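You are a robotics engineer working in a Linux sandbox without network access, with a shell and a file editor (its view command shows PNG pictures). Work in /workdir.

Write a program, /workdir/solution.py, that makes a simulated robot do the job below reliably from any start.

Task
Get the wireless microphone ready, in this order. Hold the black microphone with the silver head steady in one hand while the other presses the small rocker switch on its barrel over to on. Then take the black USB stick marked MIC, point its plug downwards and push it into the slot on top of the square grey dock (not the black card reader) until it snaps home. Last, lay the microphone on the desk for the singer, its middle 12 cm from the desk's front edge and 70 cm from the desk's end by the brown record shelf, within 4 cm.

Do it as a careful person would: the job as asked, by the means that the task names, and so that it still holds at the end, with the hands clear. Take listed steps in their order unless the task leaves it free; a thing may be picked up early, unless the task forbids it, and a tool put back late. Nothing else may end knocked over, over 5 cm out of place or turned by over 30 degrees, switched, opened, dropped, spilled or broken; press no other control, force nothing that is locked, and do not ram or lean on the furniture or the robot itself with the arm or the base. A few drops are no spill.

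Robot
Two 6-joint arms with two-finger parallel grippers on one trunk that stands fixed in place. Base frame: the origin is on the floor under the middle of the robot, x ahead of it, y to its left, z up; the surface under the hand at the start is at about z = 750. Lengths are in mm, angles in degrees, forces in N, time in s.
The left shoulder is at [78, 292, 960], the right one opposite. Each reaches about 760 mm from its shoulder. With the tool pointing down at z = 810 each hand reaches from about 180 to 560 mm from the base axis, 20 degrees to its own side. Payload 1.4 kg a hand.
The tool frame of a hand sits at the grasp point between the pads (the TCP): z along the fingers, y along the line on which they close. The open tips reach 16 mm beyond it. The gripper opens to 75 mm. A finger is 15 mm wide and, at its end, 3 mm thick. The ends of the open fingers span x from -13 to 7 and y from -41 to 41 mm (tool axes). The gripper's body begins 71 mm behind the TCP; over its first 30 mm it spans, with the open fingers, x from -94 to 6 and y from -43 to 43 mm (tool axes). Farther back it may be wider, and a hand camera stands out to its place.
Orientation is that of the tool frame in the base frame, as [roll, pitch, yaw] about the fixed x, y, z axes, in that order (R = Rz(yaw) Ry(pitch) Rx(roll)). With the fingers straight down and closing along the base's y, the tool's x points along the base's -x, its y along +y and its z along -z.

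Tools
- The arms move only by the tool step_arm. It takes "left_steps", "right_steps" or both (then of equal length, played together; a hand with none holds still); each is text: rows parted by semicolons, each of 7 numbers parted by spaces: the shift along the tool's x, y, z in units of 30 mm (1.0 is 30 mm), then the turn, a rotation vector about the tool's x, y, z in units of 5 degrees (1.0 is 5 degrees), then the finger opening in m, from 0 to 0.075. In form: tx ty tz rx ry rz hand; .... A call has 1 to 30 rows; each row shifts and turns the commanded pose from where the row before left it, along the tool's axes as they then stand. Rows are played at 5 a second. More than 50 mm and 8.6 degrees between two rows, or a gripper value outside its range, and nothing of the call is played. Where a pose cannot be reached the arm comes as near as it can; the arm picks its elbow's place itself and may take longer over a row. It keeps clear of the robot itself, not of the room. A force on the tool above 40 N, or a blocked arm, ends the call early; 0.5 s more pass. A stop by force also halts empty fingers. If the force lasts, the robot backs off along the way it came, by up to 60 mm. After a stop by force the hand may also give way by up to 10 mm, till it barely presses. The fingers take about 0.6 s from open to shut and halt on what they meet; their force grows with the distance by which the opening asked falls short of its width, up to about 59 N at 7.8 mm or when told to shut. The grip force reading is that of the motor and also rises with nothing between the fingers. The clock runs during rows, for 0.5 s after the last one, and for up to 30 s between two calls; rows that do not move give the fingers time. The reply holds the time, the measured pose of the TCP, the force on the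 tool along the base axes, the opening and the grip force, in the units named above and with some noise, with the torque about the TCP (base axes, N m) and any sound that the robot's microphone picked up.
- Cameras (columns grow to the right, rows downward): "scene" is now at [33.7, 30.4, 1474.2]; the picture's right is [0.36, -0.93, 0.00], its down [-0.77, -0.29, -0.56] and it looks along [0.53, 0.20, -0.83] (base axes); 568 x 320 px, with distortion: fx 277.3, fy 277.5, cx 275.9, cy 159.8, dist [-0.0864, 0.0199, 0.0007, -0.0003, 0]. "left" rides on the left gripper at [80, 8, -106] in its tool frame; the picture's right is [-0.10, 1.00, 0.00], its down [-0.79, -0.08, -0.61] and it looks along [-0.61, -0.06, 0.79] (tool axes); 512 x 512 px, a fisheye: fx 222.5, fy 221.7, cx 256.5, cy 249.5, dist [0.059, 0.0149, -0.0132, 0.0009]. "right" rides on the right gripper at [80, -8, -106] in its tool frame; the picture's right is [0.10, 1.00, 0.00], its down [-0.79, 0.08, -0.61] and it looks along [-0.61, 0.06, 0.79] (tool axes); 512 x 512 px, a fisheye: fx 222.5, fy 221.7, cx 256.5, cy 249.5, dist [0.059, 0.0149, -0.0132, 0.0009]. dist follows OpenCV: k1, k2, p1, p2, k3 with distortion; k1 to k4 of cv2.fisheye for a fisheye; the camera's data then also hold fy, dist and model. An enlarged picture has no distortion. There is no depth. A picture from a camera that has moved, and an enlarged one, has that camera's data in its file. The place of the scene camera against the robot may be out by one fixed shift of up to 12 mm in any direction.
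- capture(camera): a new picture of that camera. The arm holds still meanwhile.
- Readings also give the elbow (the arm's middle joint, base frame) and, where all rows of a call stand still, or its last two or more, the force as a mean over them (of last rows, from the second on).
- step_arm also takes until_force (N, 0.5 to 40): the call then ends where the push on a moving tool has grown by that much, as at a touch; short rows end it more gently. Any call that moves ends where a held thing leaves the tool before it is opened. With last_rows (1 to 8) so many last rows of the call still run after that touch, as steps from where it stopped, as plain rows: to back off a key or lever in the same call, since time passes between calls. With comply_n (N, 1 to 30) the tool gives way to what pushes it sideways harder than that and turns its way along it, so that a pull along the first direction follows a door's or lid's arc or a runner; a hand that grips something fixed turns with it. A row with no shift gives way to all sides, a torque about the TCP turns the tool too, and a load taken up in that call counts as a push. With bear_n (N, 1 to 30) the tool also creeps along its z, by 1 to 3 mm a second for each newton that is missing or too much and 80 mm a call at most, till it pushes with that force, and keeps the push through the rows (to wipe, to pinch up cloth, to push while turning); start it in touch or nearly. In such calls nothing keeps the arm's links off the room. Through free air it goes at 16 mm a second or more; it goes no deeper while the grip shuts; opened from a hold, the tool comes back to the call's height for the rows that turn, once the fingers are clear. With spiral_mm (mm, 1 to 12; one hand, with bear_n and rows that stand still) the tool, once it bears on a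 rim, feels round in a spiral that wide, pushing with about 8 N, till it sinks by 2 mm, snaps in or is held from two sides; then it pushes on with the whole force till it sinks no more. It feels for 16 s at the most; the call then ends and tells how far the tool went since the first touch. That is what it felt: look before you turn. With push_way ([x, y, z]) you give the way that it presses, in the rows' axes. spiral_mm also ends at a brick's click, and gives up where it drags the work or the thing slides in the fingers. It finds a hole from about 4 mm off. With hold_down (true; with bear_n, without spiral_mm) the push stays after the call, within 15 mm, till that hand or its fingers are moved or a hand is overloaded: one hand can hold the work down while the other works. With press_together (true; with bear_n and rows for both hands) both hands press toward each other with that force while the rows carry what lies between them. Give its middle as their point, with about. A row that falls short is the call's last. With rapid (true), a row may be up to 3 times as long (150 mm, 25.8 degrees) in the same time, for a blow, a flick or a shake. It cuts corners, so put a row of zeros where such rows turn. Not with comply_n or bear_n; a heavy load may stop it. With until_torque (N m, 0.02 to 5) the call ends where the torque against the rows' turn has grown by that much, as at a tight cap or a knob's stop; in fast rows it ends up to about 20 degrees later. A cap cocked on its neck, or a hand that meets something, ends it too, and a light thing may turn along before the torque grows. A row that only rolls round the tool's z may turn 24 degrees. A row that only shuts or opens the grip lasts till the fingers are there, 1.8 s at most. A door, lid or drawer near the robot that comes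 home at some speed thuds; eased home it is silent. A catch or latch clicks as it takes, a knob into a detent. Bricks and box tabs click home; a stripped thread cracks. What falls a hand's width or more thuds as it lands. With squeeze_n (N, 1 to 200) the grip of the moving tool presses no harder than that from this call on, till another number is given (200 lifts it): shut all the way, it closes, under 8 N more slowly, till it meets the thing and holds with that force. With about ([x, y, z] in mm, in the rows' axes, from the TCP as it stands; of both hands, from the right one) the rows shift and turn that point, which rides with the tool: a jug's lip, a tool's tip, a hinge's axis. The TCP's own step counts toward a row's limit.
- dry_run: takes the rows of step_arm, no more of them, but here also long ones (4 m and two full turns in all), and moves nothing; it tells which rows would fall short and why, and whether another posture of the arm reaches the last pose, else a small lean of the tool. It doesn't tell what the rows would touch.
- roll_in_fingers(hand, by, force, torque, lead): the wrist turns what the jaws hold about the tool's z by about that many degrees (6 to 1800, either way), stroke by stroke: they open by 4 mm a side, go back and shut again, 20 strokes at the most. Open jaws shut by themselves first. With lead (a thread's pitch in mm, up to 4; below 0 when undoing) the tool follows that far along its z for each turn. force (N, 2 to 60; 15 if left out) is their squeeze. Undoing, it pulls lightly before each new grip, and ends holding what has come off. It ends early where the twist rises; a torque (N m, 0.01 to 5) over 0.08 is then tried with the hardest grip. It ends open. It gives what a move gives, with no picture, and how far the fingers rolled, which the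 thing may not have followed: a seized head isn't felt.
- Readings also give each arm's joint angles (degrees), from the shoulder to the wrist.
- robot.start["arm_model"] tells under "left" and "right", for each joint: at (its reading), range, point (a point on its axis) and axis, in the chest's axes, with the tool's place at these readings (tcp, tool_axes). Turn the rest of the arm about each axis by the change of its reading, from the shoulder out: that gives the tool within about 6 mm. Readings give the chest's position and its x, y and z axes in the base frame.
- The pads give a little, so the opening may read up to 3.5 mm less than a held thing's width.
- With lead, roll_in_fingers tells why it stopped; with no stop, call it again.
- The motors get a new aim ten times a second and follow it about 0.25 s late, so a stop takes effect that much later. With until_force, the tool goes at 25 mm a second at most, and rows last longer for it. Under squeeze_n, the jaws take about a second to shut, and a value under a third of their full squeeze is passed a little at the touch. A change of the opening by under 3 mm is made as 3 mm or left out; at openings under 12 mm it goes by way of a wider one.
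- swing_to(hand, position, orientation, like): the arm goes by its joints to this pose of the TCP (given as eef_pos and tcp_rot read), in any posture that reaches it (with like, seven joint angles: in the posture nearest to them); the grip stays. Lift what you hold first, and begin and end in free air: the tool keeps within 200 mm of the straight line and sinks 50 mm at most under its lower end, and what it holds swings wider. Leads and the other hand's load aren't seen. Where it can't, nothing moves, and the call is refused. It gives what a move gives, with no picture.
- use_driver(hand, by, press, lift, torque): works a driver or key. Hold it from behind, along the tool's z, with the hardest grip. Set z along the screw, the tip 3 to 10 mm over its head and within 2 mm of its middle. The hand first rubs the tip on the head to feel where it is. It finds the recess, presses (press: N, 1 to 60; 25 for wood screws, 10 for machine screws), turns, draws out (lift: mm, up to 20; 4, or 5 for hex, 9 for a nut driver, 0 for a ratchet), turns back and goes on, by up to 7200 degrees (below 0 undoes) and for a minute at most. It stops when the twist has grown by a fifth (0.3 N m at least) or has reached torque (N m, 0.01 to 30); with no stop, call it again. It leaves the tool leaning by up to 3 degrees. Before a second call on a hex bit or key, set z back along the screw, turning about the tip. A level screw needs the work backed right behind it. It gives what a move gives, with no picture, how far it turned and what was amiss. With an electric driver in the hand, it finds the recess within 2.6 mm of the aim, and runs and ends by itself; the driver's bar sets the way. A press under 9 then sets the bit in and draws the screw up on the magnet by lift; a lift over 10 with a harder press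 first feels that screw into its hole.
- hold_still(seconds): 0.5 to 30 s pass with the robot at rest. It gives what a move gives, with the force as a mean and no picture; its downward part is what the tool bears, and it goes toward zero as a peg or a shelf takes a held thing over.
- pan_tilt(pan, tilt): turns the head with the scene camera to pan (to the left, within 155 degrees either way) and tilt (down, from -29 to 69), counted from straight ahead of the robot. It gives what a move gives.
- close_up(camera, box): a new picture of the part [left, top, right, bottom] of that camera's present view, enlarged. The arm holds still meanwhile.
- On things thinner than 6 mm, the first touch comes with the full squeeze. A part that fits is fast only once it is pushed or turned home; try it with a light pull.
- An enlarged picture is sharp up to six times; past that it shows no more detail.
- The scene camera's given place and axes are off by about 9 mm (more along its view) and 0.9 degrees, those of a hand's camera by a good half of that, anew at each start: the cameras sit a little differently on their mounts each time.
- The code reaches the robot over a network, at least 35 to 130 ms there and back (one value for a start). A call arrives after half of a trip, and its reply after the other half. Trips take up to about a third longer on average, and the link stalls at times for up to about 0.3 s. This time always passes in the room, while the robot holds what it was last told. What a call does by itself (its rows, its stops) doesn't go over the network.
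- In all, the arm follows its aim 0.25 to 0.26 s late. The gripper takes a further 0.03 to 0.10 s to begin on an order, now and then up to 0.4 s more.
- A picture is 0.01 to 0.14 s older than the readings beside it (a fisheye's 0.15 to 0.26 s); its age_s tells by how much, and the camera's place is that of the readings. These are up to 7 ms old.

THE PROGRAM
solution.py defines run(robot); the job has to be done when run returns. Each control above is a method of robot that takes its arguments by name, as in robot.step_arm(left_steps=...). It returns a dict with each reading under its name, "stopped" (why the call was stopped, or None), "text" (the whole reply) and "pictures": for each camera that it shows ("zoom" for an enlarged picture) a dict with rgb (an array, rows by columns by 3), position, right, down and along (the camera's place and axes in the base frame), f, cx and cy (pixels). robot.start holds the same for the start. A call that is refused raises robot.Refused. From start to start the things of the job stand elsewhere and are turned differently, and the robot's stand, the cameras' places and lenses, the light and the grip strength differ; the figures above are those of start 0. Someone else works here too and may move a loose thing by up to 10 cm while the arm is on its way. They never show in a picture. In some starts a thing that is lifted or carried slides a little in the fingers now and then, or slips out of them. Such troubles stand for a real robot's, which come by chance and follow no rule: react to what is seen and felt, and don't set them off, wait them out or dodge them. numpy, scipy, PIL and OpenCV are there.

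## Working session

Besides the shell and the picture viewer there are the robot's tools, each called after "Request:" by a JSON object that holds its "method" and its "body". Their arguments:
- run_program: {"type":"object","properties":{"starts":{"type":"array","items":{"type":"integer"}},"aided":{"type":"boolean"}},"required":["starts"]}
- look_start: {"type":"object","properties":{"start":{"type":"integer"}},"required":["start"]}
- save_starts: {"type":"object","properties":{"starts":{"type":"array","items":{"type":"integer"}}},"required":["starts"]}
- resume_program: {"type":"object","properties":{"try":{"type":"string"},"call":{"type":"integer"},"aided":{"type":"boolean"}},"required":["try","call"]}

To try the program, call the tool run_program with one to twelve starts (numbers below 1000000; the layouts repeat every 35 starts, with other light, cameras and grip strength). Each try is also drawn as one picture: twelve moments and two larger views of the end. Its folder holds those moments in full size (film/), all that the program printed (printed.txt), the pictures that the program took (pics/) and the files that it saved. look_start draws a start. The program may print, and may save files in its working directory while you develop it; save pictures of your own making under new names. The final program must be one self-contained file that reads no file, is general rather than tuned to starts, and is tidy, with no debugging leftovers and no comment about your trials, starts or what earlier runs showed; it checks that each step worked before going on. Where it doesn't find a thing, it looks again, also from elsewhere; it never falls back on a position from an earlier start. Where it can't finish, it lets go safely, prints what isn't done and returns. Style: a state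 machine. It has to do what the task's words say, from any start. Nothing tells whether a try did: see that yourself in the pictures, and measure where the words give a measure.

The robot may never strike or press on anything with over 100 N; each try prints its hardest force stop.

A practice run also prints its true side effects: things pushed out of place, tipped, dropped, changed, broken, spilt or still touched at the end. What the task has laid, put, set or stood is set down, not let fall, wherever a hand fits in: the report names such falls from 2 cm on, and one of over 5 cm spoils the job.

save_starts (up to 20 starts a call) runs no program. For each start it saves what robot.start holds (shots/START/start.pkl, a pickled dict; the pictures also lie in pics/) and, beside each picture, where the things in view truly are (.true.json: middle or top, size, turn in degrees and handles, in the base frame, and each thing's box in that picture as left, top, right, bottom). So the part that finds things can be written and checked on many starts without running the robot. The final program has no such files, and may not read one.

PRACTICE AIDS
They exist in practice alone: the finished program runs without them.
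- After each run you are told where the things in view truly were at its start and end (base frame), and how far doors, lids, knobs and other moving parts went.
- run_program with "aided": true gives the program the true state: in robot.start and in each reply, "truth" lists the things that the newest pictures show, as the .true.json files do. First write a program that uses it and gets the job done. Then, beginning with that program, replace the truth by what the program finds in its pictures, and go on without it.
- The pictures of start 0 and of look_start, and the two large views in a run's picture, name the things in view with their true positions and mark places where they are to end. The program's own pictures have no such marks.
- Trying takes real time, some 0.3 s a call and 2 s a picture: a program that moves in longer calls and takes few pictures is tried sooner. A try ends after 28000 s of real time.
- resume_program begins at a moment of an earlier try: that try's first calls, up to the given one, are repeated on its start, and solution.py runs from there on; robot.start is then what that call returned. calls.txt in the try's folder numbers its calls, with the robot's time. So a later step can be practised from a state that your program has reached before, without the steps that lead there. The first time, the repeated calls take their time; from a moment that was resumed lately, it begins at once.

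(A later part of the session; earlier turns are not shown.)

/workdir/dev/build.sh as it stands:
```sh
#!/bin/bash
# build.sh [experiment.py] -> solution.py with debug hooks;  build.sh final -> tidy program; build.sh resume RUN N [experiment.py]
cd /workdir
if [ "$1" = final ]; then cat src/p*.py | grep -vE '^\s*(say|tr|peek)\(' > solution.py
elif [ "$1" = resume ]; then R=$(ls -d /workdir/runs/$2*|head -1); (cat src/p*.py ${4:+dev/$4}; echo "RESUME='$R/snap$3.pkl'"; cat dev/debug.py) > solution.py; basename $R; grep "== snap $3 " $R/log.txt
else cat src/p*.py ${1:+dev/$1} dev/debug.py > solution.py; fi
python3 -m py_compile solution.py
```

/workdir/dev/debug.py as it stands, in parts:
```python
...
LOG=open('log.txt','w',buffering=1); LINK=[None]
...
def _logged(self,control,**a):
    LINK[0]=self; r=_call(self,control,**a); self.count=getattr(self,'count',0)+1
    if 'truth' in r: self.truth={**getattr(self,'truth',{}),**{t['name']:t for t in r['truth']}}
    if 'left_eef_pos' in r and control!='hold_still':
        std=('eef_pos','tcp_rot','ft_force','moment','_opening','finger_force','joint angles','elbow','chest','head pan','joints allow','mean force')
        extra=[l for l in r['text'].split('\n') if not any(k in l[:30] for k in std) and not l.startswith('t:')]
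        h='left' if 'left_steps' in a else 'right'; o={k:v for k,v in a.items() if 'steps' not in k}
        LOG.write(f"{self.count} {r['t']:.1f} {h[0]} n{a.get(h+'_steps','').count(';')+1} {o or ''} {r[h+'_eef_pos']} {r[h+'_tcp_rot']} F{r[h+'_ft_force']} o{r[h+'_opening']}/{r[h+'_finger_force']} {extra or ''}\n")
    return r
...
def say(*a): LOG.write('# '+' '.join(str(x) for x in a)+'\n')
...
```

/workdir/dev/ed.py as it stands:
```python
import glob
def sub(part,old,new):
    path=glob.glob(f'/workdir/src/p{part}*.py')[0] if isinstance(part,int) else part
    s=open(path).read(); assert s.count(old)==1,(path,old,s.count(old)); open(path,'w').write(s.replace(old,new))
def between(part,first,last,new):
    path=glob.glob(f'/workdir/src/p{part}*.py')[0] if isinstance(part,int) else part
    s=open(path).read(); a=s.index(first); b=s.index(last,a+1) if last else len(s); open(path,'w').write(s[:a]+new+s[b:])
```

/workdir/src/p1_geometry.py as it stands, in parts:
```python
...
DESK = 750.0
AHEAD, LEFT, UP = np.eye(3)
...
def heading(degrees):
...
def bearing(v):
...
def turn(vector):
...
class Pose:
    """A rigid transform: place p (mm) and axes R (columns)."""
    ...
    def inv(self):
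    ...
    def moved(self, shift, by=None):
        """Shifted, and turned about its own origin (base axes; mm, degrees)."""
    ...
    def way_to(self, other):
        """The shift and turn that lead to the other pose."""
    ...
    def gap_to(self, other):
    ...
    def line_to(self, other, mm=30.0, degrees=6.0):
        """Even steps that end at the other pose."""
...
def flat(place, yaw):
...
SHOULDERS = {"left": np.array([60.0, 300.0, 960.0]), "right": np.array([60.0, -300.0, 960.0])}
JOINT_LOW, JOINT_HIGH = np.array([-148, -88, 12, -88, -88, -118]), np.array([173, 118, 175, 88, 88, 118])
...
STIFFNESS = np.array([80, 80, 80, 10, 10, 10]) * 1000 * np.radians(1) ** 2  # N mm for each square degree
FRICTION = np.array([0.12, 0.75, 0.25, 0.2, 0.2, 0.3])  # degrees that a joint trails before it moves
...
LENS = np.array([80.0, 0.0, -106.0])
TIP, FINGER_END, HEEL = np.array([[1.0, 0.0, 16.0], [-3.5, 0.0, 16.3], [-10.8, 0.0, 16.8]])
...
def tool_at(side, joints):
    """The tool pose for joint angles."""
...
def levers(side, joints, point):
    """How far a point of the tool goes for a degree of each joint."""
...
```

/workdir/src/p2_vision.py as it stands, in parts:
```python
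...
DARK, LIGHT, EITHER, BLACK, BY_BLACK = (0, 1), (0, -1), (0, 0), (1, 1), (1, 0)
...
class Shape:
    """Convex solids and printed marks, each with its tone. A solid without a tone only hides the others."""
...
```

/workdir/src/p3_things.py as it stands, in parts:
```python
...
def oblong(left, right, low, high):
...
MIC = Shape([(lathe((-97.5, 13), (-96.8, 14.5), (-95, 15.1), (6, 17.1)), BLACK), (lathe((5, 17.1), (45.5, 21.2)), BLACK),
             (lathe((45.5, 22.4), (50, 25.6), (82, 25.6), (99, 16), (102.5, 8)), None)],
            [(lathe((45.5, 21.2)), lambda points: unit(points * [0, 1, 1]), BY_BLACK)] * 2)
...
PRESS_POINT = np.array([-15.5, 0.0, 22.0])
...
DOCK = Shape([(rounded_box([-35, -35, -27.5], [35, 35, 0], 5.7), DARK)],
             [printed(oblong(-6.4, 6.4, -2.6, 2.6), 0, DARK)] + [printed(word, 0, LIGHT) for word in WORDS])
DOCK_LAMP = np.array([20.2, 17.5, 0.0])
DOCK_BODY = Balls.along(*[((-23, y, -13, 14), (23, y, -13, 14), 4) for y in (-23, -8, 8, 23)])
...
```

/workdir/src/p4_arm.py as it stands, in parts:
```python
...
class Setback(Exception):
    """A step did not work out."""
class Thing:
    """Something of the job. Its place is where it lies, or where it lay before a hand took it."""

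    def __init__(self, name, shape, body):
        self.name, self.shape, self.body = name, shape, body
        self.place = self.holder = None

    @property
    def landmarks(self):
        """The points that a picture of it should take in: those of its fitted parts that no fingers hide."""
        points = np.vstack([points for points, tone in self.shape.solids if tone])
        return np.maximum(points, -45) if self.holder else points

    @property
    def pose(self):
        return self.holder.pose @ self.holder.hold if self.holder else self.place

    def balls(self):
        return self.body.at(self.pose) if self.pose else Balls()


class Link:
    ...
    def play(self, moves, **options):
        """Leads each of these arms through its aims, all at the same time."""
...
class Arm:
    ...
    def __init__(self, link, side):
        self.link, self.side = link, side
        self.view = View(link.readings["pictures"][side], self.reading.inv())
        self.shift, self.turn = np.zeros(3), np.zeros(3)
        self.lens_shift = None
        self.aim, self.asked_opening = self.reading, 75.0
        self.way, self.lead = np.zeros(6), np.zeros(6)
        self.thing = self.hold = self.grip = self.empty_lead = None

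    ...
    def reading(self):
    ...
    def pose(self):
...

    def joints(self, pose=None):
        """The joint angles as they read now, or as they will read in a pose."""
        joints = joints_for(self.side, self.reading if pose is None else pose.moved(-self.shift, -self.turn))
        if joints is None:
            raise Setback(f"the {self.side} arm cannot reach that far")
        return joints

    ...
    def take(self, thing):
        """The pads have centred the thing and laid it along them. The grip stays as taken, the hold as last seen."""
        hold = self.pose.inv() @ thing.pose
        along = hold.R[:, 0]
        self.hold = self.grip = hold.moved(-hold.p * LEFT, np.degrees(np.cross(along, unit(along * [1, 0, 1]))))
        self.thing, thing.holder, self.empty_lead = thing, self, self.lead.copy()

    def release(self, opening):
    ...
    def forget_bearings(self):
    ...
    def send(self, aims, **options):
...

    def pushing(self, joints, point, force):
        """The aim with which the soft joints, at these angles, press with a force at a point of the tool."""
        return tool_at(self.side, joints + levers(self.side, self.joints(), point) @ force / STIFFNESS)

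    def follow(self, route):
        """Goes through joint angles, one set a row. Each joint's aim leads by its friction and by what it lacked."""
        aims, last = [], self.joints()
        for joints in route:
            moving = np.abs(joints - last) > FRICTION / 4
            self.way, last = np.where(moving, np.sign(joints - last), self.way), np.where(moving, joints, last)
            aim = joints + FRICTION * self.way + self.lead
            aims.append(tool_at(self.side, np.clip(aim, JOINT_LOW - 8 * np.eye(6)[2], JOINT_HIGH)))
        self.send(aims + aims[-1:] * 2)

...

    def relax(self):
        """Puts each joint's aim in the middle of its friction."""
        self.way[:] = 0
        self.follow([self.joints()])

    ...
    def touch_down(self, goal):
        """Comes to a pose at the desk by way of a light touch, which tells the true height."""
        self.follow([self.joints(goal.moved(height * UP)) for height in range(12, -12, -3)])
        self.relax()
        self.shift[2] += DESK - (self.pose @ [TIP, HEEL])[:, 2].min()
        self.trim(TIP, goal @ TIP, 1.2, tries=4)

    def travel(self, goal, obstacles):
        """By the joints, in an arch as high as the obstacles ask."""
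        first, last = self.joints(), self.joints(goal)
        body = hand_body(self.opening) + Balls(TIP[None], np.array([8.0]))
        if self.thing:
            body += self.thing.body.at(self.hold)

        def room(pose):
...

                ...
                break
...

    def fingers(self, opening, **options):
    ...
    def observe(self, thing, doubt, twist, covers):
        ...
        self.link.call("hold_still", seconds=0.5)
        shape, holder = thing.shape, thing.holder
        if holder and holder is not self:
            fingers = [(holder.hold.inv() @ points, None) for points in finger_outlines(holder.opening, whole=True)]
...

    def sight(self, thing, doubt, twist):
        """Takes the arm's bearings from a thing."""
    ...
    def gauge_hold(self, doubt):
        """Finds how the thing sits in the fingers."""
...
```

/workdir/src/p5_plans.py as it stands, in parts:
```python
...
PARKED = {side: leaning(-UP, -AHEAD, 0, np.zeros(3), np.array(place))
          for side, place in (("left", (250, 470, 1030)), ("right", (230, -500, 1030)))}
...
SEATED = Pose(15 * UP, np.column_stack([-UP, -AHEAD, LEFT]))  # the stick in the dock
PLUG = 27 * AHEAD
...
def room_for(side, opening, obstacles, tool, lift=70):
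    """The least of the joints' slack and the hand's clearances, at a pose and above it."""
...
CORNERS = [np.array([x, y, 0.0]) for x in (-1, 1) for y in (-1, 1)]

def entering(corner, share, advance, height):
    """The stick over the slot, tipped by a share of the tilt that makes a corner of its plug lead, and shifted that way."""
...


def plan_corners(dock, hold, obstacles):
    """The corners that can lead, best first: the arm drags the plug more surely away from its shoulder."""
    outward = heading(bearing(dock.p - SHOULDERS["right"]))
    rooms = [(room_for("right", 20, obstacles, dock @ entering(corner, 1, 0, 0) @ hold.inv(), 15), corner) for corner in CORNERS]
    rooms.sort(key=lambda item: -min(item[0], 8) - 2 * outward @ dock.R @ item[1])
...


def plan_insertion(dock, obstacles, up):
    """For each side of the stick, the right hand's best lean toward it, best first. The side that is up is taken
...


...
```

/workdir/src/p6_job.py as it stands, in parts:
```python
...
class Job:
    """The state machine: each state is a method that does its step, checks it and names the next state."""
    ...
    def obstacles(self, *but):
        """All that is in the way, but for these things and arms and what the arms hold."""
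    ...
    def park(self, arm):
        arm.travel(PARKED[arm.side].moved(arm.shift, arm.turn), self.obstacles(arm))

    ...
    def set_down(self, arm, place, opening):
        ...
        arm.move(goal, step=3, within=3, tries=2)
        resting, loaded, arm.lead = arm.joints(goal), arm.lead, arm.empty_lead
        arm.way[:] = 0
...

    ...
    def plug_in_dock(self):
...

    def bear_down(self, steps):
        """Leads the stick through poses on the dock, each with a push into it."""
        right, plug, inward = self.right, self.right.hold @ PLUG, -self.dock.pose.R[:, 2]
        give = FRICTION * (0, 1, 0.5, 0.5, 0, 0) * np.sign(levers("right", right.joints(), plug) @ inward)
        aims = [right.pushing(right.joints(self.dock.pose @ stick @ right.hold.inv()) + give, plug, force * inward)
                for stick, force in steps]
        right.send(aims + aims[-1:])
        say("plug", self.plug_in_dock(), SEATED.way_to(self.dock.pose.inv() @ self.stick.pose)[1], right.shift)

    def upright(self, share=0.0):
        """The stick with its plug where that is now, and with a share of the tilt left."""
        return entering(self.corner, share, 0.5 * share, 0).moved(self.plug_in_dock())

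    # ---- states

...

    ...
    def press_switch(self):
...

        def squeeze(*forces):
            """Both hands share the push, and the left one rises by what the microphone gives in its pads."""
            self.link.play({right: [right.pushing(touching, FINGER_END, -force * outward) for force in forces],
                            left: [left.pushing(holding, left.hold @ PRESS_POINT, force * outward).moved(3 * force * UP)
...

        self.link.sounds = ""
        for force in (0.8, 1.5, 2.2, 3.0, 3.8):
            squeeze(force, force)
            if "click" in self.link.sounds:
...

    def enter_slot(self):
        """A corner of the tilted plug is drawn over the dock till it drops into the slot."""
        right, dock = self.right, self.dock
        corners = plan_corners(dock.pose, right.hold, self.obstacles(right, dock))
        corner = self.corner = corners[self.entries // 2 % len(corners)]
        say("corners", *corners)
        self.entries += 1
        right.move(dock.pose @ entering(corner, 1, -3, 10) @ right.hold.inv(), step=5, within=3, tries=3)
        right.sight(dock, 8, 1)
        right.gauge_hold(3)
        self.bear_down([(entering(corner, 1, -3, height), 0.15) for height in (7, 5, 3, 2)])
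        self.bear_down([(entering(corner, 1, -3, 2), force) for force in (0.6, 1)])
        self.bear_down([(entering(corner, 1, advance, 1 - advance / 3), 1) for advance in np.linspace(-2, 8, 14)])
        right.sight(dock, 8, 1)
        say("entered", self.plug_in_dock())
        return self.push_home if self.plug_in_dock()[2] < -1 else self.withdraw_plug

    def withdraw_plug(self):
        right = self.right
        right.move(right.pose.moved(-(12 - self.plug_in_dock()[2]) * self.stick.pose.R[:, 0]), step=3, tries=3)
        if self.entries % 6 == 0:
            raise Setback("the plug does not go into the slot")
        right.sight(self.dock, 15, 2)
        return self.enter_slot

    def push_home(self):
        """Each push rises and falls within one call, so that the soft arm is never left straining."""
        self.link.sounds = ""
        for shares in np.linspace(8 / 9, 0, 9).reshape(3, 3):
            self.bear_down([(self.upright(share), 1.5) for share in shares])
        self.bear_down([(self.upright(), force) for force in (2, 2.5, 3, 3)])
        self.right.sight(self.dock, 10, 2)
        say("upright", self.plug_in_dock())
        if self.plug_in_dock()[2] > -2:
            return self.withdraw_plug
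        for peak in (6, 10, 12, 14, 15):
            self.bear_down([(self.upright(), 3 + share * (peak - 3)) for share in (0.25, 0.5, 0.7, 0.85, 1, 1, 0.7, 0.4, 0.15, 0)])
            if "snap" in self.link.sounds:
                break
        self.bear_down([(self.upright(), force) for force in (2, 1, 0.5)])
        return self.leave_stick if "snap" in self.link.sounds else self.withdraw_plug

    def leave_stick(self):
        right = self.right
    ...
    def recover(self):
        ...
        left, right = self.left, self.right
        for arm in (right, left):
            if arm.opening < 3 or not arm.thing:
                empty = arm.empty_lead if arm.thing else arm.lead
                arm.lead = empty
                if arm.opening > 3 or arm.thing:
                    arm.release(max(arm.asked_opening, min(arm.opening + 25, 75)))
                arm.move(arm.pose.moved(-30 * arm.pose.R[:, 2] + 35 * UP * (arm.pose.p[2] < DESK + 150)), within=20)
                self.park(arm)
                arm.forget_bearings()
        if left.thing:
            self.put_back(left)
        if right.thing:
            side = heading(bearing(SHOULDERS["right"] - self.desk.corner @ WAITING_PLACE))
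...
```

View /workdir/dev/v.png

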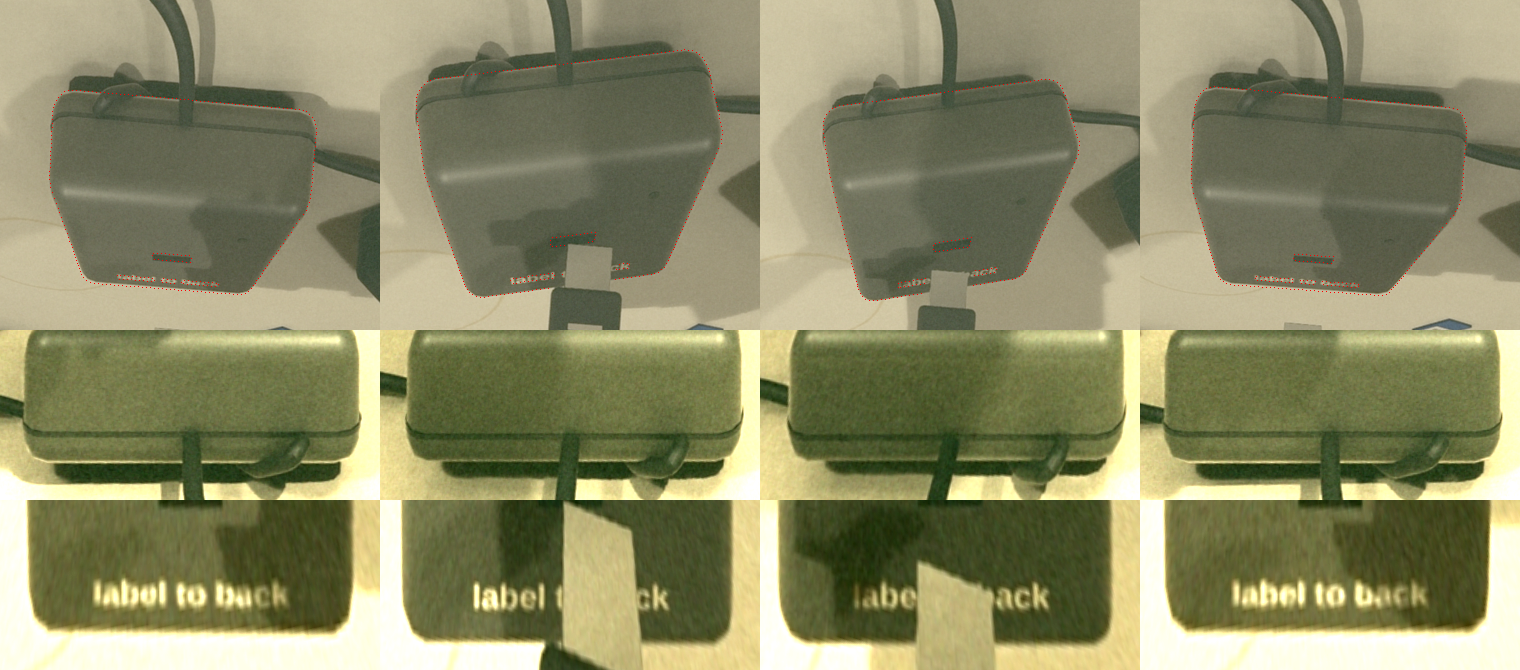

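```bash
cd /workdir/dev && cat > /tmp/ed1.py <<'EOF'
from ed import *
sub(3,'''DOCK_LAMP =''','''SEAMS = [(flat((0, 0, 0), yaw) @ [(35, y, z) for y, z in oblong(-29, 29, -19.8, -18.4)], lambda points, yaw=yaw: heading(yaw), DARK)
         for yaw in (0, 90, 180, 270)]
DOCK_CLOSE = Shape([(DOCK.solids[0][0], EITHER)], DOCK.marks + DOCK.marks[:1] * 3 + SEAMS)
DOCK_LAMP =''')
sub(4,'''        shape, holder = thing.shape, thing.holder
''','''        shape, holder = DOCK_CLOSE if thing.shape is DOCK and doubt < 30 else thing.shape, thing.holder
''')
between(4,'    def follow','    def relax','''    def follow(self, route, pushes=None):
        """Goes through joint angles, one set a row. Each joint's aim leads by its friction, by what it has lacked and by
        its share of a push."""
        aims, last = [], self.joints()
        for joints, push in zip(route, pushes or [0] * len(route)):
            moving = np.abs(joints - last) > FRICTION / 4
            self.way, last = np.where(moving, np.sign(joints - last), self.way), np.where(moving, joints, last)
            aim = joints + FRICTION * self.way + self.lead + push
            aims.append(tool_at(self.side, np.clip(aim, JOINT_LOW - 8 * np.eye(6)[2], JOINT_HIGH)))
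        self.send(aims + aims[-1:] * (1 if pushes else 2))

    def learn(self, joints):
        """Adds to the lead of the joints that have stopped short of these angles."""
        miss = joints - self.joints()
        most = np.array([0.5, 2, 2, 6, 6, 3]) * (1 if self.loaded else 0.4)
        self.lead = np.clip(self.lead + 0.7 * np.clip(miss, -2, 2) * (miss * self.way > 0), -most, most)

    def move(self, goal, step=15.0, within=4.0, tries=4):
        """In a straight line, with corrections till the fingertips are that near their place."""
        for attempt in range(tries):
            if attempt:
                self.learn(self.joints(goal))
            self.follow([self.joints(pose) for pose in self.pose.line_to(goal, step)])
            miss = np.linalg.norm(self.pose @ TIP - goal @ TIP)
            if miss < within:
                break
        if miss > 35:
            raise Setback(f"the {self.side} hand does not get where it is sent")

''')
between(4,'    def pushing','    def follow','''    def push(self, point, force):
        """By how much the soft joints' aims must lead to press with a force at a point of the tool."""
        return levers(self.side, self.joints(), point) @ force / STIFFNESS

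''')
sub(4,'''    def joints(self, pose=None)''','''    @property
    def loaded(self):
        return self.thing is not None and self.thing.shape is MIC

    def joints(self, pose=None)''')
sub(4,'''        first, last = self.joints(), self.joints(goal)
''','''        first, last = self.joints(), self.joints(goal)
        self.lead *= self.loaded
''')
sub(4,'''        self.shift[2] += DESK - (self.pose @ [TIP, HEEL])[:, 2].min()
''','''        height = (self.pose @ [TIP, HEEL])[:, 2].min() - DESK
        if height > 22:
            raise Setback(f"the {self.side} hand has met something above the desk")
        self.shift[2] -= height
''')
sub(4,"self.thing = self.hold = self.grip = self.empty_lead = None","self.thing = self.hold = self.grip = None")
sub(4,"self.thing, thing.holder, self.empty_lead = thing, self, self.lead.copy()","self.thing, thing.holder = thing, self")
sub(6,"resting, loaded, arm.lead = arm.joints(goal), arm.lead, arm.empty_lead","resting, loaded, arm.lead = arm.joints(goal), arm.lead, np.zeros(6)")
between(6,"            self.link.play({right: [right.pushing","\n        self.link.sounds = \"\"\n        for force in (0.8",'''            self.link.play({right: [tool_at("right", touching + force * right.push(FINGER_END, -outward)) for force in forces],
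                            left: [tool_at("left", holding + force * left.push(left.hold @ PRESS_POINT, outward)).moved(3 * force * UP)
                                   for force in forces]})
''')
between(6,'    def bear_down','    # ---- states','''    def bear_down(self, steps):
        """Leads the stick through poses on the dock, each with a push into it."""
        right = self.right
        push = right.push(right.hold @ PLUG, -self.dock.pose.R[:, 2])
        right.follow([right.joints(self.dock.pose @ stick @ right.hold.inv()) for stick, _ in steps], [force * push for _, force in steps])
        say("plug", self.plug_in_dock(), SEATED.way_to(self.dock.pose.inv() @ self.stick.pose)[1], right.shift)

    def see_plug(self):
        """Where the plug is against the slot."""
        self.right.sight(self.dock, 8, 1)
        say("seen", self.plug_in_dock())
        return self.plug_in_dock()

''')
between(6,'    def enter_slot','    def leave_stick','''    def enter_slot(self):
        """A corner of the tilted plug is drawn over the dock till it drops into the slot."""
        right, dock = self.right, self.dock
        corners = plan_corners(dock.pose, right.hold, self.obstacles(right, dock))
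        corner = self.corner = corners[self.entries // 2 % len(corners)]
        say("corners", *corners)
        self.entries += 1
        start = corner * (-4, -3, 0)
        right.move(dock.pose @ entering(corner, 1, start + 9 * UP) @ right.hold.inv(), step=5, within=3, tries=2)
        right.gauge_hold(3)
        if np.linalg.norm((self.see_plug() - start)[:2]) > 2:
            right.move(dock.pose @ entering(corner, 1, start + 7 * UP) @ right.hold.inv(), step=3, tries=1)
            self.see_plug()
        self.bear_down([(entering(corner, 1, start + height * UP), force) for height, force in ((5, 0), (3, 0), (2, 0.1), (1, 0.4), (1, 0.7))])
        for drag in range(5):
            plug = self.see_plug()
            if plug[2] < 0.3:
                return self.straighten
            if drag == 4 or (plug * corner).max() > 4.5:
                return self.withdraw_plug
            pull = corner * (2 + 2.5 * drag) + np.clip(-plug, -6, 6) * (1, 1, 0) - 1.5 * UP
            self.bear_down([(entering(corner, 1, plug + share * pull), 0.7) for share in (0.6, 0.8, 1)])

    def withdraw_plug(self):
        right = self.right
        right.move(right.pose.moved(-(12 - self.plug_in_dock()[2]) * self.stick.pose.R[:, 0]), step=3, tries=3)
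        if self.entries % 6 == 0:
            raise Setback("the plug does not go into the slot")
        right.sight(self.dock, 15, 2)
        return self.enter_slot

    def straighten(self):
        """The corner is kept against the slot's walls while the stick comes upright and sinks."""
        place = self.plug_in_dock()
        for shares in np.linspace(11 / 12, 0, 12).reshape(3, 4):
            place[2] = self.plug_in_dock()[2] - 1
            self.bear_down([(entering(self.corner, share, place + 3 * share * self.corner), 1.3) for share in shares])
        self.bear_down([(entering(self.corner, 0, self.plug_in_dock()), force) for force in (2, 2.5, 3)])
        self.right.sight(self.dock, 12, 2)
        say("upright", self.plug_in_dock())
        return self.push_home if self.plug_in_dock()[2] < -2 else self.withdraw_plug

    def push_home(self):
        """Each push rises and falls within one call, so that the soft arm is never left straining."""
        self.link.sounds = ""
        upright = entering(self.corner, 0, self.plug_in_dock())
        for peak in (10, 12, 14, 15):
            self.bear_down([(upright, 2 + share * (peak - 2)) for share in (0.25, 0.5, 0.7, 0.85, 1, 1, 0.7, 0.4, 0.15, 0)])
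            if "snap" in self.link.sounds:
                break
        self.bear_down([(entering(self.corner, 0, self.plug_in_dock()), force) for force in (1, 0.5)])
        return self.leave_stick if "snap" in self.link.sounds else self.withdraw_plug

''')
between(5,'def entering','def plan_corners','''def entering(corner, share, plug):
    """The stick with its plug at a place on the dock, tipped by a share of the tilt that makes a corner of the plug lead."""
    R = turn(np.cross(UP, corner) * 14 * share) @ SEATED.R
    return Pose(plug - R @ PLUG, R)


''')
import re
for p in (5,6):
    import glob; f=glob.glob(f'/workdir/src/p{p}*')[0]; s=open(f).read()
    s=s.replace('entering(corner, 1, 0, 0)','entering(corner, 1, 0 * UP)'); s=re.sub(r'entering\(CORNERS\[0\], 0, 0, (\d+)\)',r'SEATED.moved(\1 * UP)',s); s=s.replace('SEATED.moved(55 * UP)','SEATED.moved(67 * UP)').replace('SEATED.moved(25 * UP)','SEATED.moved(37 * UP)')
    open(f,'w').write(s)
between(5,'def plan_corners','def plan_insertion','''def corner_room(dock, corner, grip, obstacles):
    """The room for the right hand while this corner leads; its camera has to look down on the dock."""
    tool = entering(corner, 1, 0 * UP) @ grip
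    return min(room_for("right", 20, obstacles, dock @ tool, 15), ((tool @ LENS)[2] - 25) / 2)


def plan_corners(dock, hold, obstacles):
    """The corners that can lead, best first: the arm drags the plug more surely away from its shoulder."""
    outward = heading(bearing(dock.p - SHOULDERS["right"]))
    rooms = [(corner_room(dock, corner, hold.inv(), obstacles), corner) for corner in CORNERS]
    rooms.sort(key=lambda item: -min(item[0], 8) - 2 * outward @ dock.R @ item[1])
    return [corner for room, corner in rooms if room >= min(5, rooms[0][0])]


''')
sub(5,'''max(room_for("right", 20, obstacles, dock @ entering(corner, 1, 0 * UP) @ grip, 15) for corner in CORNERS)''','max(corner_room(dock, corner, grip, obstacles) for corner in CORNERS)')
between(6,'        for arm in (right, left):\n            if arm.opening < 3','        if left.thing:\n            self.put_back','''        for arm in (right, left):
            if arm.thing and arm.opening < 3:
                arm.release(0)
            if not arm.thing:
                arm.lead[:] = 0
                if arm.pose.p[2] < DESK + 200:
                    if arm.opening > 3:
                        arm.fingers(max(arm.asked_opening, min(arm.opening + 25, 75)))
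                    arm.move(arm.pose.moved(-30 * arm.pose.R[:, 2] + 35 * UP), within=20, tries=2)
                arm.forget_bearings()
                self.park(arm)
''')
sub(6,'''        arm.travel(PARKED[arm.side].moved(arm.shift, arm.turn), self.obstacles(arm))''','''        if arm.reading.gap_to(PARKED[arm.side])[0] > 20:
            arm.travel(PARKED[arm.side].moved(arm.shift, arm.turn), self.obstacles(arm))''')
EOF
PYTHONPATH=. python3 /tmp/ed1.py; cat > e12.py <<'EOF'

def push_home(self):
    say('IN')
    return self.withdraw_plug
Job.push_home=push_home
_w=Job.withdraw_plug
def withdraw_plug(self):
    if self.entries>=10: return None
    try: return _w(self)
    except Setback: self.right.sight(self.dock,15,2); return self.enter_slot
Job.withdraw_plug=withdraw_plug
EOF
cd ..; dev/build.sh resume 037 9 e12.py
```

```text
037_start0
== snap 9 aim_stick call 97 t 182.9
```

Request:
{"method": "resume_program", "body": {"try": "037_start0", "call": 97, "aided": true}}

```text
start 0: the program ran to its end; ended at 478 s after 249 calls; force stops 0; side effects: receiver is still touched; picture: runs/038_start0/film.png
truly, at the start (base frame, mm): wireless microphone middle [557.0, 137.0, 772.0], turned -135.0 degrees; microphone switch middle [552.0, 159.0, 787.0], turned to -10.0 degrees (shut -10.0, open 10.0); usb dock middle [638.0, -63.0, 766.0], turned 92.0 degrees; desk front top [173.0, -315.0, 750.0], turned -135.0 degrees; pitch wheel middle [417.0, -368.0, 790.0], turned to -0.0 degrees (shut -40.0, open 40.0); modulation wheel middle [396.0, -389.0, 790.0], turned to -0.0 degrees (shut 0.0, open 80.0); volume slider middle [374.0, -412.0, 813.0], slid to 22.0 (shut 0.0, open 44.0); octave down button middle [461.0, -409.0, 807.0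], slid to -0.0 (shut 0.0, open 2.0); octave up button middle [440.0, -431.0, 807.0], slid to -0.0 (shut 0.0, open 2.0); first octave c key middle [358.0, -442.0, 799.0], turned to -0.0 degrees (shut 0.0, open 3.0); midi keyboard power switch middle [418.0, -454.0, 808.0], turned to 10.0 degrees (shut -10.0, open 10.0); first octave d key middle [341.0, -462.0, 799.0], turned to -0.0 degrees (shut 0.0, open 3.0); first octave c sharp key middle [373.0, -473.0, 804.0], turned to -0.0 degrees (shut 0.0, open 3.0); first octave e key middle [322.0, -480.0, 799.0], turned to -0.0 degrees (shut 0.0, open 3.0); first octave d sharp key middle [353.0, -494.0, 804.0], turned to -0.0 degrees (shut 0.0, open 3.0); first octave f key middle [307.0, -493.0, 799.0], turned to -0.0 degrees (shut 0.0, open 3.0)
truly, at the end (base frame, mm): wireless microphone middle [563.0, 137.0, 772.0], turned -135.0 degrees; usb dock middle [643.0, -102.0, 764.0], turned 67.0 degrees; desk front top [173.0, -315.0, 750.0], turned -135.0 degrees; microphone receiver middle [641.0, -102.0, 800.0], turned 70.0 degrees; reader cord middle [619.0, -50.0, 754.0]; usb stick middle [580.0, -204.0, 754.0], turned -65.0 degrees; usb stick middle [620.0, -224.0, 754.0], turned -57.0 degrees; card reader middle [656.0, 42.0, 763.0], turned -130.0 degrees; usb stick middle [617.0, -270.0, 754.0], turned -35.0 degrees; memory card middle [811.0, 25.0, 751.0], turned -125.0 degrees; usb stick middle [597.0, -316.0, 754.0], turned -73.0 degrees; tape eject key middle [854.0, -212.0, 792.0], slid to -0.0 (shut 0.0, open 2.0); tape stop key middle [874.0, -192.0, 792.0], slid to -0.0 (shut 0.0, open 2.0); memory card middle [852.0, 51.0, 751.0], turned -150.0 degrees; tape forward key middle [894.0, -173.0, 792.0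], slid to -0.0 (shut 0.0, open 2.0); tape play key middle [914.0, -153.0, 792.0], slid to -0.0 (shut 0.0, open 2.0)
truly, parts that move: microphone switch turns from -10 (shut) to 10 (open) degrees: -10 at the start, -10 to 10 on the way, 10 at the end; pitch wheel turns from -40 (shut) to 40 (open) degrees: -0 at the start, -0 to -0 on the way, -0 at the end; modulation wheel turns from 0 (shut) to 80 (open) degrees: -0 at the start, -0 to -0 on the way, -0 at the end; volume slider slides from 0 (shut) to 44 (open) mm: 22 at the start, 22 to 22 on the way, 22 at the end; octave down button slides from 0 (shut) to 2 (open) mm: -0 at the start, -0 to -0 on the way, -0 at the end; octave up button slides from 0 (shut) to 2 (open) mm: -0 at the start, -0 to -0 on the way, -0 at the end; first octave c key turns from 0 (shut) to 3 (open) degrees: -0 at the start, -0 to -0 on the way, -0 at the end; midi keyboard power switch turns from -10 (shut) to 10 (open) degrees: 10 at the start, 10 to 10 on the way, 10 at the end
done: switch the microphone on
NOT done: plug the MIC stick into the dock
NOT done: lay the microphone at the singer's place
```

```bash
cd /workdir && grep -E '^(#|!!)|dock 0\.[0-7]' runs/038_start0/log.txt | cut -c1-100 | sed 's/  */ /g'
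```

```text
 fit 1 dock 0.74 [ 9.8 -2.1 2.9] [ 0.3 0.7 -0.3]
# corners [-1. -1. 0.]
# seen [3.3 0.2 8.1]
# seen [4.6 1.6 6.4]
# plug [5.3 1.1 1.3] [ 13.6 -14. 0.4] [-10.5 -21.5 -2.7]
# seen [4.5 1.1 2.2]
# plug [ 1.4 -0.8 0.3] [ 13.9 -14.2 0.2] [-11. -22.1 -2.2]
# seen [2. 0.4 0.3]
# plug [-0.6 -2.2 -0.3] [ 13.9 -14.3 0.3] [-12.3 -21.5 -2.2]
# seen [0.5 0.1 0. ]
# plug [-1.1 -1. -3.3] [ 9.5 -9.4 -0.1] [-14.8 -20.3 -1.9]
# plug [-2.4 -0.9 -6.4] [ 4.7 -4.5 -0.2] [-14.8 -20.3 -1.9]
# plug [-1.8 -0.8 -9.1] [ 0.1 0.1 -0.2] [-14.8 -20.3 -1.9]
# plug [-3.4 -0.3 -9.9] [ 0.1 0.3 -0. ] [-14.8 -20.3 -1.9]
# upright [ -0.2 -0.6 -10.1]
# IN
# corners [-1. -1. 0.]
# seen [5.5 1.8 9.3]
# plug [ 5.5 -0. 1.3] [ 13.5 -14.2 -0.1] [-15.4 -15.2 -2.4]
# seen [5.2 0.3 1.8]
# plug [ 0.5 -2.4 -0.4] [ 14.2 -14.2 0.4] [-15.8 -15.7 -1.9]
# seen [ 0.6 -0.1 0. ]
# plug [-1.2 -2.8 -2.8] [ 9.2 -9.5 0.1] [-18.4 -15.9 -1.8]
# plug [-1.6 -1.7 -6.7] [ 4.6 -4.5 -0.2] [-18.4 -15.9 -1.8]
# plug [-0.9 -2.4 -8.5] [-0.2 0. -0.1] [-18.4 -15.9 -1.8]
# plug [-2.9 -1.1 -9.4] [0.5 0.3 0.2] [-18.4 -15.9 -1.8]
# upright [ 0.3 -0.5 -9.6]
# IN
# corners [-1. -1. 0.]
# seen [ 5.3 2.2 10.4]
# plug [4.9 1.1 2.1] [ 13.3 -13.9 0.1] [-19.8 -12.6 -2. ]
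# seen [5.4 1.4 2. ]
# plug [-0.8 0.5 -2.6] [ 14.4 -13.7 0. ] [-20.1 -12. -2.5]
# seen [ 0.4 0.2 -1.2]
# plug [ 0.5 -2.3 -2.8] [ 9.2 -9.6 0.3] [-19.6 -10.9 -1.4]
# plug [-0.2 -1.7 -5.8] [ 4.6 -4.9 0.3] [-19.6 -10.9 -1.4]
# plug [ 0.5 -1. -8.8] [-0.1 -0.3 0.1] [-19.6 -10.9 -1.4]
# plug [ 0.3 -0.4 -10.5] [ 0. -0.1 0.2] [-19.6 -10.9 -1.4]
# upright [ 0.3 -0.7 -9.5]
# IN
# corners [-1. -1. 0.]
# seen [ 7.5 1.8 10.6]
# seen [5. 3.1 3.3]
# plug [4.8 2. 2.8] [ 13.6 -14.4 0.1] [-19.9 -9. -2.1]
# seen [4.7 1.9 2.8]
# plug [-1.4 0.1 0.6] [ 14.2 -14.1 0. ] [-19.8 -9.1 -2. ]
# seen [ 0. -0.7 0.6]
# plug [-0.6 -3.8 -1.5] [ 13.7 -14.1 0.3] [-18.5 -7.5 -1.3]
# seen [ 0.6 -0.5 -1.2]
# plug [-0.5 -3.2 -2.7] [ 9. -10. 0.1] [-22. -6.8 -1.2]
# plug [ 0.1 -1.7 -5.9] [ 4.8 -5.1 0.1] [-22. -6.8 -1.2]
# plug [ 1. -2. -8.1] [-0.1 -0.3 0.2] [-22. -6.8 -1.2]
# plug [ 1.1 -1.5 -10. ] [ 0. -0. 0.2] [-22. -6.8 -1.2]
# upright [ 0.4 -0.9 -9.2]
# IN
# corners [-1. -1. 0.]
# seen [5.4 2.7 8.9]
# plug [4.1 4.6 3.8] [ 14. -13.9 0.3] [-21. -4.1 -1.5]
# seen [3.6 4.6 3.5]
# plug [-1.8 0.4 1.5] [ 14.4 -13.8 0.1] [-21. -4.5 -1.7]
# seen [-0.8 -0.3 1.7]
# plug [-1.4 -1. -0.1] [ 14.6 -13.7 0.3] [-20.2 -3.6 -1.2]
# seen [-0.3 -0.6 0.1]
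# plug [-0.7 -1.9 -2. ] [ 9.7 -9.7 0.3] [-20.6 -2.4 -1.1]
# plug [-0.6 -0.7 -4.1] [ 5. -5. 0.1] [-20.6 -2.4 -1.1]
# plug [ 0.4 0.2 -8.6] [ 0.5 -0.3 0.2] [-20.6 -2.4 -1.1]
# plug [ 1. -0. -9.6] [ 0.1 -0.2 0.3] [-20.6 -2.4 -1.1]
# upright [-0. -0.8 -9.7]
# IN
# corners [-1. -1. 0.]
# seen [ 7.8 3.4 11.1]
# seen [5.9 2.8 6.4]
# plug [3.9 4.6 3.2] [ 14.2 -13.7 0.2] [-18.6 0.2 -1.7]
# seen [3.2 4. 3.5]
# plug [-1. 0.6 1.9] [ 14.2 -13.8 0.2] [-18.1 -0.5 -1.4]
# seen [-0.3 0.7 2.4]
# plug [-3.1 -3.3 2.3] [ 14.1 -13.9 0.4] [-18.1 0.1 -0.8]
# seen [-1.9 -3.2 2.5]
# plug [-5.7 -5.9 2.4] [ 14.2 -13.7 0.2] [-18.1 1.2 -0.6]
# seen [-4.8 -6.1 2.4]
# corners [-1. -1. 0.]
# seen [-2.3 2.6 8.7]
# seen [3.3 5.5 9.7]
# plug [4.7 1.3 1.1] [ 13.7 -14.2 0.1] [-19.9 -3.6 -1.7]
# seen [5.8 1.9 2.3]
# plug [ 0. -2. 2.5] [ 13.8 -14. 0.2] [-20.7 -2.6 -0.6]
# seen [ 3.6 -1.1 2.5]
# plug [-2.8 -4.1 3.2] [ 14. -13.8 0.2] [-21.6 1. -0.6]
# seen [-2. -4.4 3.3]
# plug [-4.9 -6.5 2.7] [ 14. -14.1 0.2] [-21.5 1.7 -0.4]
# seen [-3.9 -6.6 2.5]
# corners [-1. -1. 0.]
# seen [-1.5 2.6 7.7]
# seen [ 3.8 3.4 10.1]
# plug [3.9 1.3 1. ] [ 13.6 -14.1 -0.1] [-23.3 -2.8 -1.7]
# seen [4.3 1.8 1.9]
# plug [-1.1 -1.5 3.3] [ 14. -13.8 0. ] [-23.6 -2.4 -0.7]
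# seen [ 2.3 -0.2 3.2]
# plug [-1.8 0.6 -0.7] [ 14.8 -13.8 0.2] [-25.1 1. -0.7]
# seen [-0.1 0.3 -0.5]
# plug [ 0.7 -1.1 -3.7] [ 9.7 -9.6 0.2] [-24.5 2.7 -0.5]
# plug [ 1.2 -1.2 -5.2] [ 4.8 -5.1 0.3] [-24.5 2.7 -0.5]
# plug [ 2.1 0.1 -7.3] [ 0.4 -0.3 0.4] [-24.5 2.7 -0.5]
# plug [ 2.1 4.3 -11.1] [0.9 0.2 0.3] [-24.5 2.7 -0.5]
# upright [-0.2 0. -9.6]
# IN
# corners [-1. -1. 0.]
# seen [ 8. 0. 10.5]
# seen [5. 2.5 7.5]
# plug [5.6 3.4 1.1] [ 13.9 -14. 0. ] [-14.8 4.1 0.9]
# seen [3.2 1.9 2. ]
# plug [ 0.2 -0. 1.8] [ 14.3 -13.8 0.3] [-13.4 1.9 1.7]
# seen [3.2 0.9 1.9]
# plug [-0.1 -0.9 -0.2] [ 14.6 -13.7 0.6] [-14.4 4.8 1.8]
# seen [ 0.7 0.1 -0.3]
# plug [ 1.1 -2.7 -2.5] [ 9.5 -9.9 0.2] [-15.2 5.7 1.8]
# plug [ 1.8 -2.2 -4.8] [ 4.7 -5.1 0.3] [-15.2 5.7 1.8]
# plug [ 3.2 -0.7 -6.1] [ 0.4 -0.5 0.4] [-15.2 5.7 1.8]
# plug [ 3.5 0.2 -8.4] [ 0.6 -0.1 0.2] [-15.2 5.7 1.8]
# upright [-0.2 -0.5 -7.7]
# IN
# corners [-1. -1. 0.]
# seen [10.6 1.4 9.6]
# seen [3.8 0.5 5.3]
# plug [4.8 3.3 0.7] [ 14.1 -13.9 -0.1] [-9.6 8.5 0.8]
# seen [1.9 1.8 1.9]
# plug [ 0.1 -0.3 1.6] [ 14.2 -13.8 0.2] [-8.1 5.7 2. ]
# seen [2.6 0.8 1.4]
# plug [-1.7 -1. -0.9] [ 14.5 -13.7 0.6] [-9.4 8.2 1.8]
# seen [-0.4 0.2 -0.7]
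# plug [ 0.3 -2.4 -1.8] [ 9.7 -9.7 0.1] [-10.5 9.6 1.9]
# plug [ 0.7 -1.2 -3.6] [ 5. -5.4 0.2] [-10.5 9.6 1.9]
# plug [ 1. -0.3 -3.8] [ 0.5 -0.5 0.3] [-10.5 9.6 1.9]
# plug [ 1.4 0.4 -5.5] [0.7 0.1 0.4] [-10.5 9.6 1.9]
# upright [-0.4 -0. -5.1]
# IN
```

```bash
cd /workdir/dev && cat > /tmp/ed1.py <<'EOF'
from ed import *
sub(6,'''            pull = corner * (2 + 2.5 * drag) + np.clip(-plug, -6, 6) * (1, 1, 0) - 1.5 * UP
            self.bear_down([(entering(corner, 1, plug + share * pull), 0.7) for share in (0.6, 0.8, 1)])''','''            pull = (corner * (2 + 2 * drag) + np.clip(-plug, -6, 6) * (1, 1, 0)) * (0.2 if plug[2] > 2.6 else 1)
            self.bear_down([(entering(corner, 1, plug + share * pull - 2.5 * UP), 1 + 0.1 * drag) for share in (0.4, 0.7, 0.85, 1)])''')
sub(6,"(2, 0.1), (1, 0.4), (1, 0.7))","(2, 0.1), (1, 0.5), (0, 0.8))")
sub('debug.py','''    if 'left_eef_pos' in r and control''','''    seen=self.__dict__.setdefault('seen',{})
    for t in r.get('truth',()):
        if t['name'] in('wireless microphone','microphone receiver','usb dock') and np.linalg.norm(np.array(t['centre'])-seen.get(t['name'],0))>(4 if t['name']=='usb dock' else 8):
            seen[t['name']]=np.array(t['centre']); LOG.write(f"   T {t['name'].split()[-1]} {[int(x) for x in t['centre']]} yaw {t['yaw']} tilt {t.get('tilt')}\\n")
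    if 'left_eef_pos' in r and control''')
EOF
PYTHONPATH=. python3 /tmp/ed1.py; cd ..; cat > dev/brief.sh <<'EOF'
#!/bin/bash
# brief.sh RUN: states with their weakest fits, setbacks and key notes
cd /workdir; for R in $(ls -d runs/$1*); do echo "--- $R"; python3 - $R <<'PY'
import sys,re
out=[];cur=None
for l in open(sys.argv[1]+'/log.txt'):
    l=re.sub(r'\s+',' ',l.strip()).replace('[ ','[').replace(' ]',']')
    if l.startswith('=='):
        w=l.split(); out.append(f'\n{w[2]}:{w[3]}@{w[5]}')
    elif l.startswith('fit'):
        w=l.split(); out.append(f' {w[1]}{w[2][:2]}{w[3][1:]}')
    elif l.startswith('!!'): out.append(' '+l[:150])
    elif l.startswith(('# insertion','# move','# miss','# upright','# pressed')): out.append(' <'+l[2:75]+'>')
    elif l.startswith('# find'): out.append(' f'+l.split(']')[1].split()[0])
print(''.join(out).replace('\n',' | '))
PY
done
EOF
chmod +x dev/brief.sh; dev/build.sh
```

```text
(no output)
```

Request:
{"method": "run_program", "body": {"starts": [3], "aided": true}}

```text
start 3: the program ran to its end; ended at 1420 s after 770 calls; force stops 2, the hardest at 48 N; side effects: none; picture: runs/039_start3/film.png
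truly, at the start (base frame, mm): wireless microphone middle [522.0, 101.0, 772.0], turned -135.0 degrees; usb dock middle [522.0, -137.0, 764.0], turned -49.0 degrees; microphone receiver middle [410.0, -14.0, 754.0], turned -135.0 degrees; pitch wheel middle [382.0, -403.0, 790.0], turned to -0.0 degrees (shut -40.0, open 40.0); modulation wheel middle [361.0, -425.0, 790.0], turned to -0.0 degrees (shut 0.0, open 80.0); volume slider middle [338.0, -447.0, 813.0], slid to 22.0 (shut 0.0, open 44.0); reader cord middle [560.0, -50.0, 754.0]; usb stick middle [545.0, -240.0, 754.0], turned -65.0 degrees; octave down button middle [425.0, -445.0, 807.0], slid to -0.0 (shut 0.0, open 2.0); first octave c key middle [322.0, -477.0, 799.0], turned to -0.0 degrees (shut 0.0, open 3.0)
truly, at the end (base frame, mm): wireless microphone middle [529.0, 103.0, 772.0], turned -138.0 degrees; microphone switch middle [524.0, 126.0, 788.0], turned to 10.0 degrees (shut -10.0, open 10.0); usb dock middle [522.0, -137.0, 764.0], turned -49.0 degrees; first octave f key middle [272.0, -528.0, 799.0], turned to -0.0 degrees (shut 0.0, open 3.0); first octave g key middle [255.0, -547.0, 799.0], turned to -0.0 degrees (shut 0.0, open 3.0); first octave e key middle [286.0, -515.0, 799.0], turned to -0.0 degrees (shut 0.0, open 3.0); first octave f sharp key middle [289.0, -559.0, 804.0], turned to -0.0 degrees (shut 0.0, open 3.0); first octave a key middle [237.0, -566.0, 799.0], turned to -0.0 degrees (shut 0.0, open 3.0); first octave g sharp key middle [270.0, -579.0, 804.0], turned to -0.0 degrees (shut 0.0, open 3.0); first octave d key middle [305.0, -497.0, 799.0], turned to -0.0 degrees (shut 0.0, open 3.0); first octave d sharp key middle [318.0, -529.0, 804.0], turned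 to -0.0 degrees (shut 0.0, open 3.0); first octave b key middle [219.0, -584.0, 799.0], turned to -0.0 degrees (shut 0.0, open 3.0); first octave a sharp key middle [251.0, -599.0, 804.0], turned to -0.0 degrees (shut 0.0, open 3.0); volume slider middle [338.0, -447.0, 813.0], slid to 22.0 (shut 0.0, open 44.0); first octave c key middle [322.0, -477.0, 799.0], turned to -0.0 degrees (shut 0.0, open 3.0); first octave c sharp key middle [338.0, -508.0, 804.0], turned to -0.0 degrees (shut 0.0, open 3.0)
truly, parts that move: pitch wheel turns from -40 (shut) to 40 (open) degrees: -0 at the start, -0 to -0 on the way, -0 at the end; modulation wheel turns from 0 (shut) to 80 (open) degrees: -0 at the start, -0 to -0 on the way, -0 at the end; volume slider slides from 0 (shut) to 44 (open) mm: 22 at the start, 22 to 22 on the way, 22 at the end; octave down button slides from 0 (shut) to 2 (open) mm: -0 at the start, -0 to -0 on the way, -0 at the end; first octave c key turns from 0 (shut) to 3 (open) degrees: -0 at the start, -0 to -0 on the way, -0 at the end; first octave f key turns from 0 (shut) to 3 (open) degrees: -0 at the start, -0 to -0 on the way, -0 at the end; first octave g key turns from 0 (shut) to 3 (open) degrees: -0 at the start, -0 to -0 on the way, -0 at the end; first octave e key turns from 0 (shut) to 3 (open) degrees: -0 at the start, -0 to -0 on the way, -0 at the end
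hand_over: the right hand has missed the MIC stick
hand_over: a move fell short: stopped in row 26 (right hand): the force on the tool passed its limit at 48 N (the readings are from after the stop); the commanded pose is now the measured one
hand_over: the right hand does not see the MIC stick where it should be
hand_over: a move fell short: stopped in row 4 (right hand): the force on the tool passed its limit at 41 N (the readings are from after the stop); the commanded pose is now the measured one
hand_over: the right hand does not see the MIC stick where it should be
hand_over: the right hand has missed the MIC stick
hand_over: the right hand does not see the MIC stick where it should be
hand_over: the right hand has missed the MIC stick
hand_over: the right hand does not see the MIC stick where it should be
hand_over: the right hand does not see the MIC stick where it should be
hand_over: the right hand does not see the MIC stick where it should be
hand_over: the right hand has missed the MIC stick
hand_over: the right hand does not see the MIC stick where it should be
done: switch the microphone on
NOT done: plug the MIC stick into the dock
NOT done: lay the microphone at the singer's place
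```

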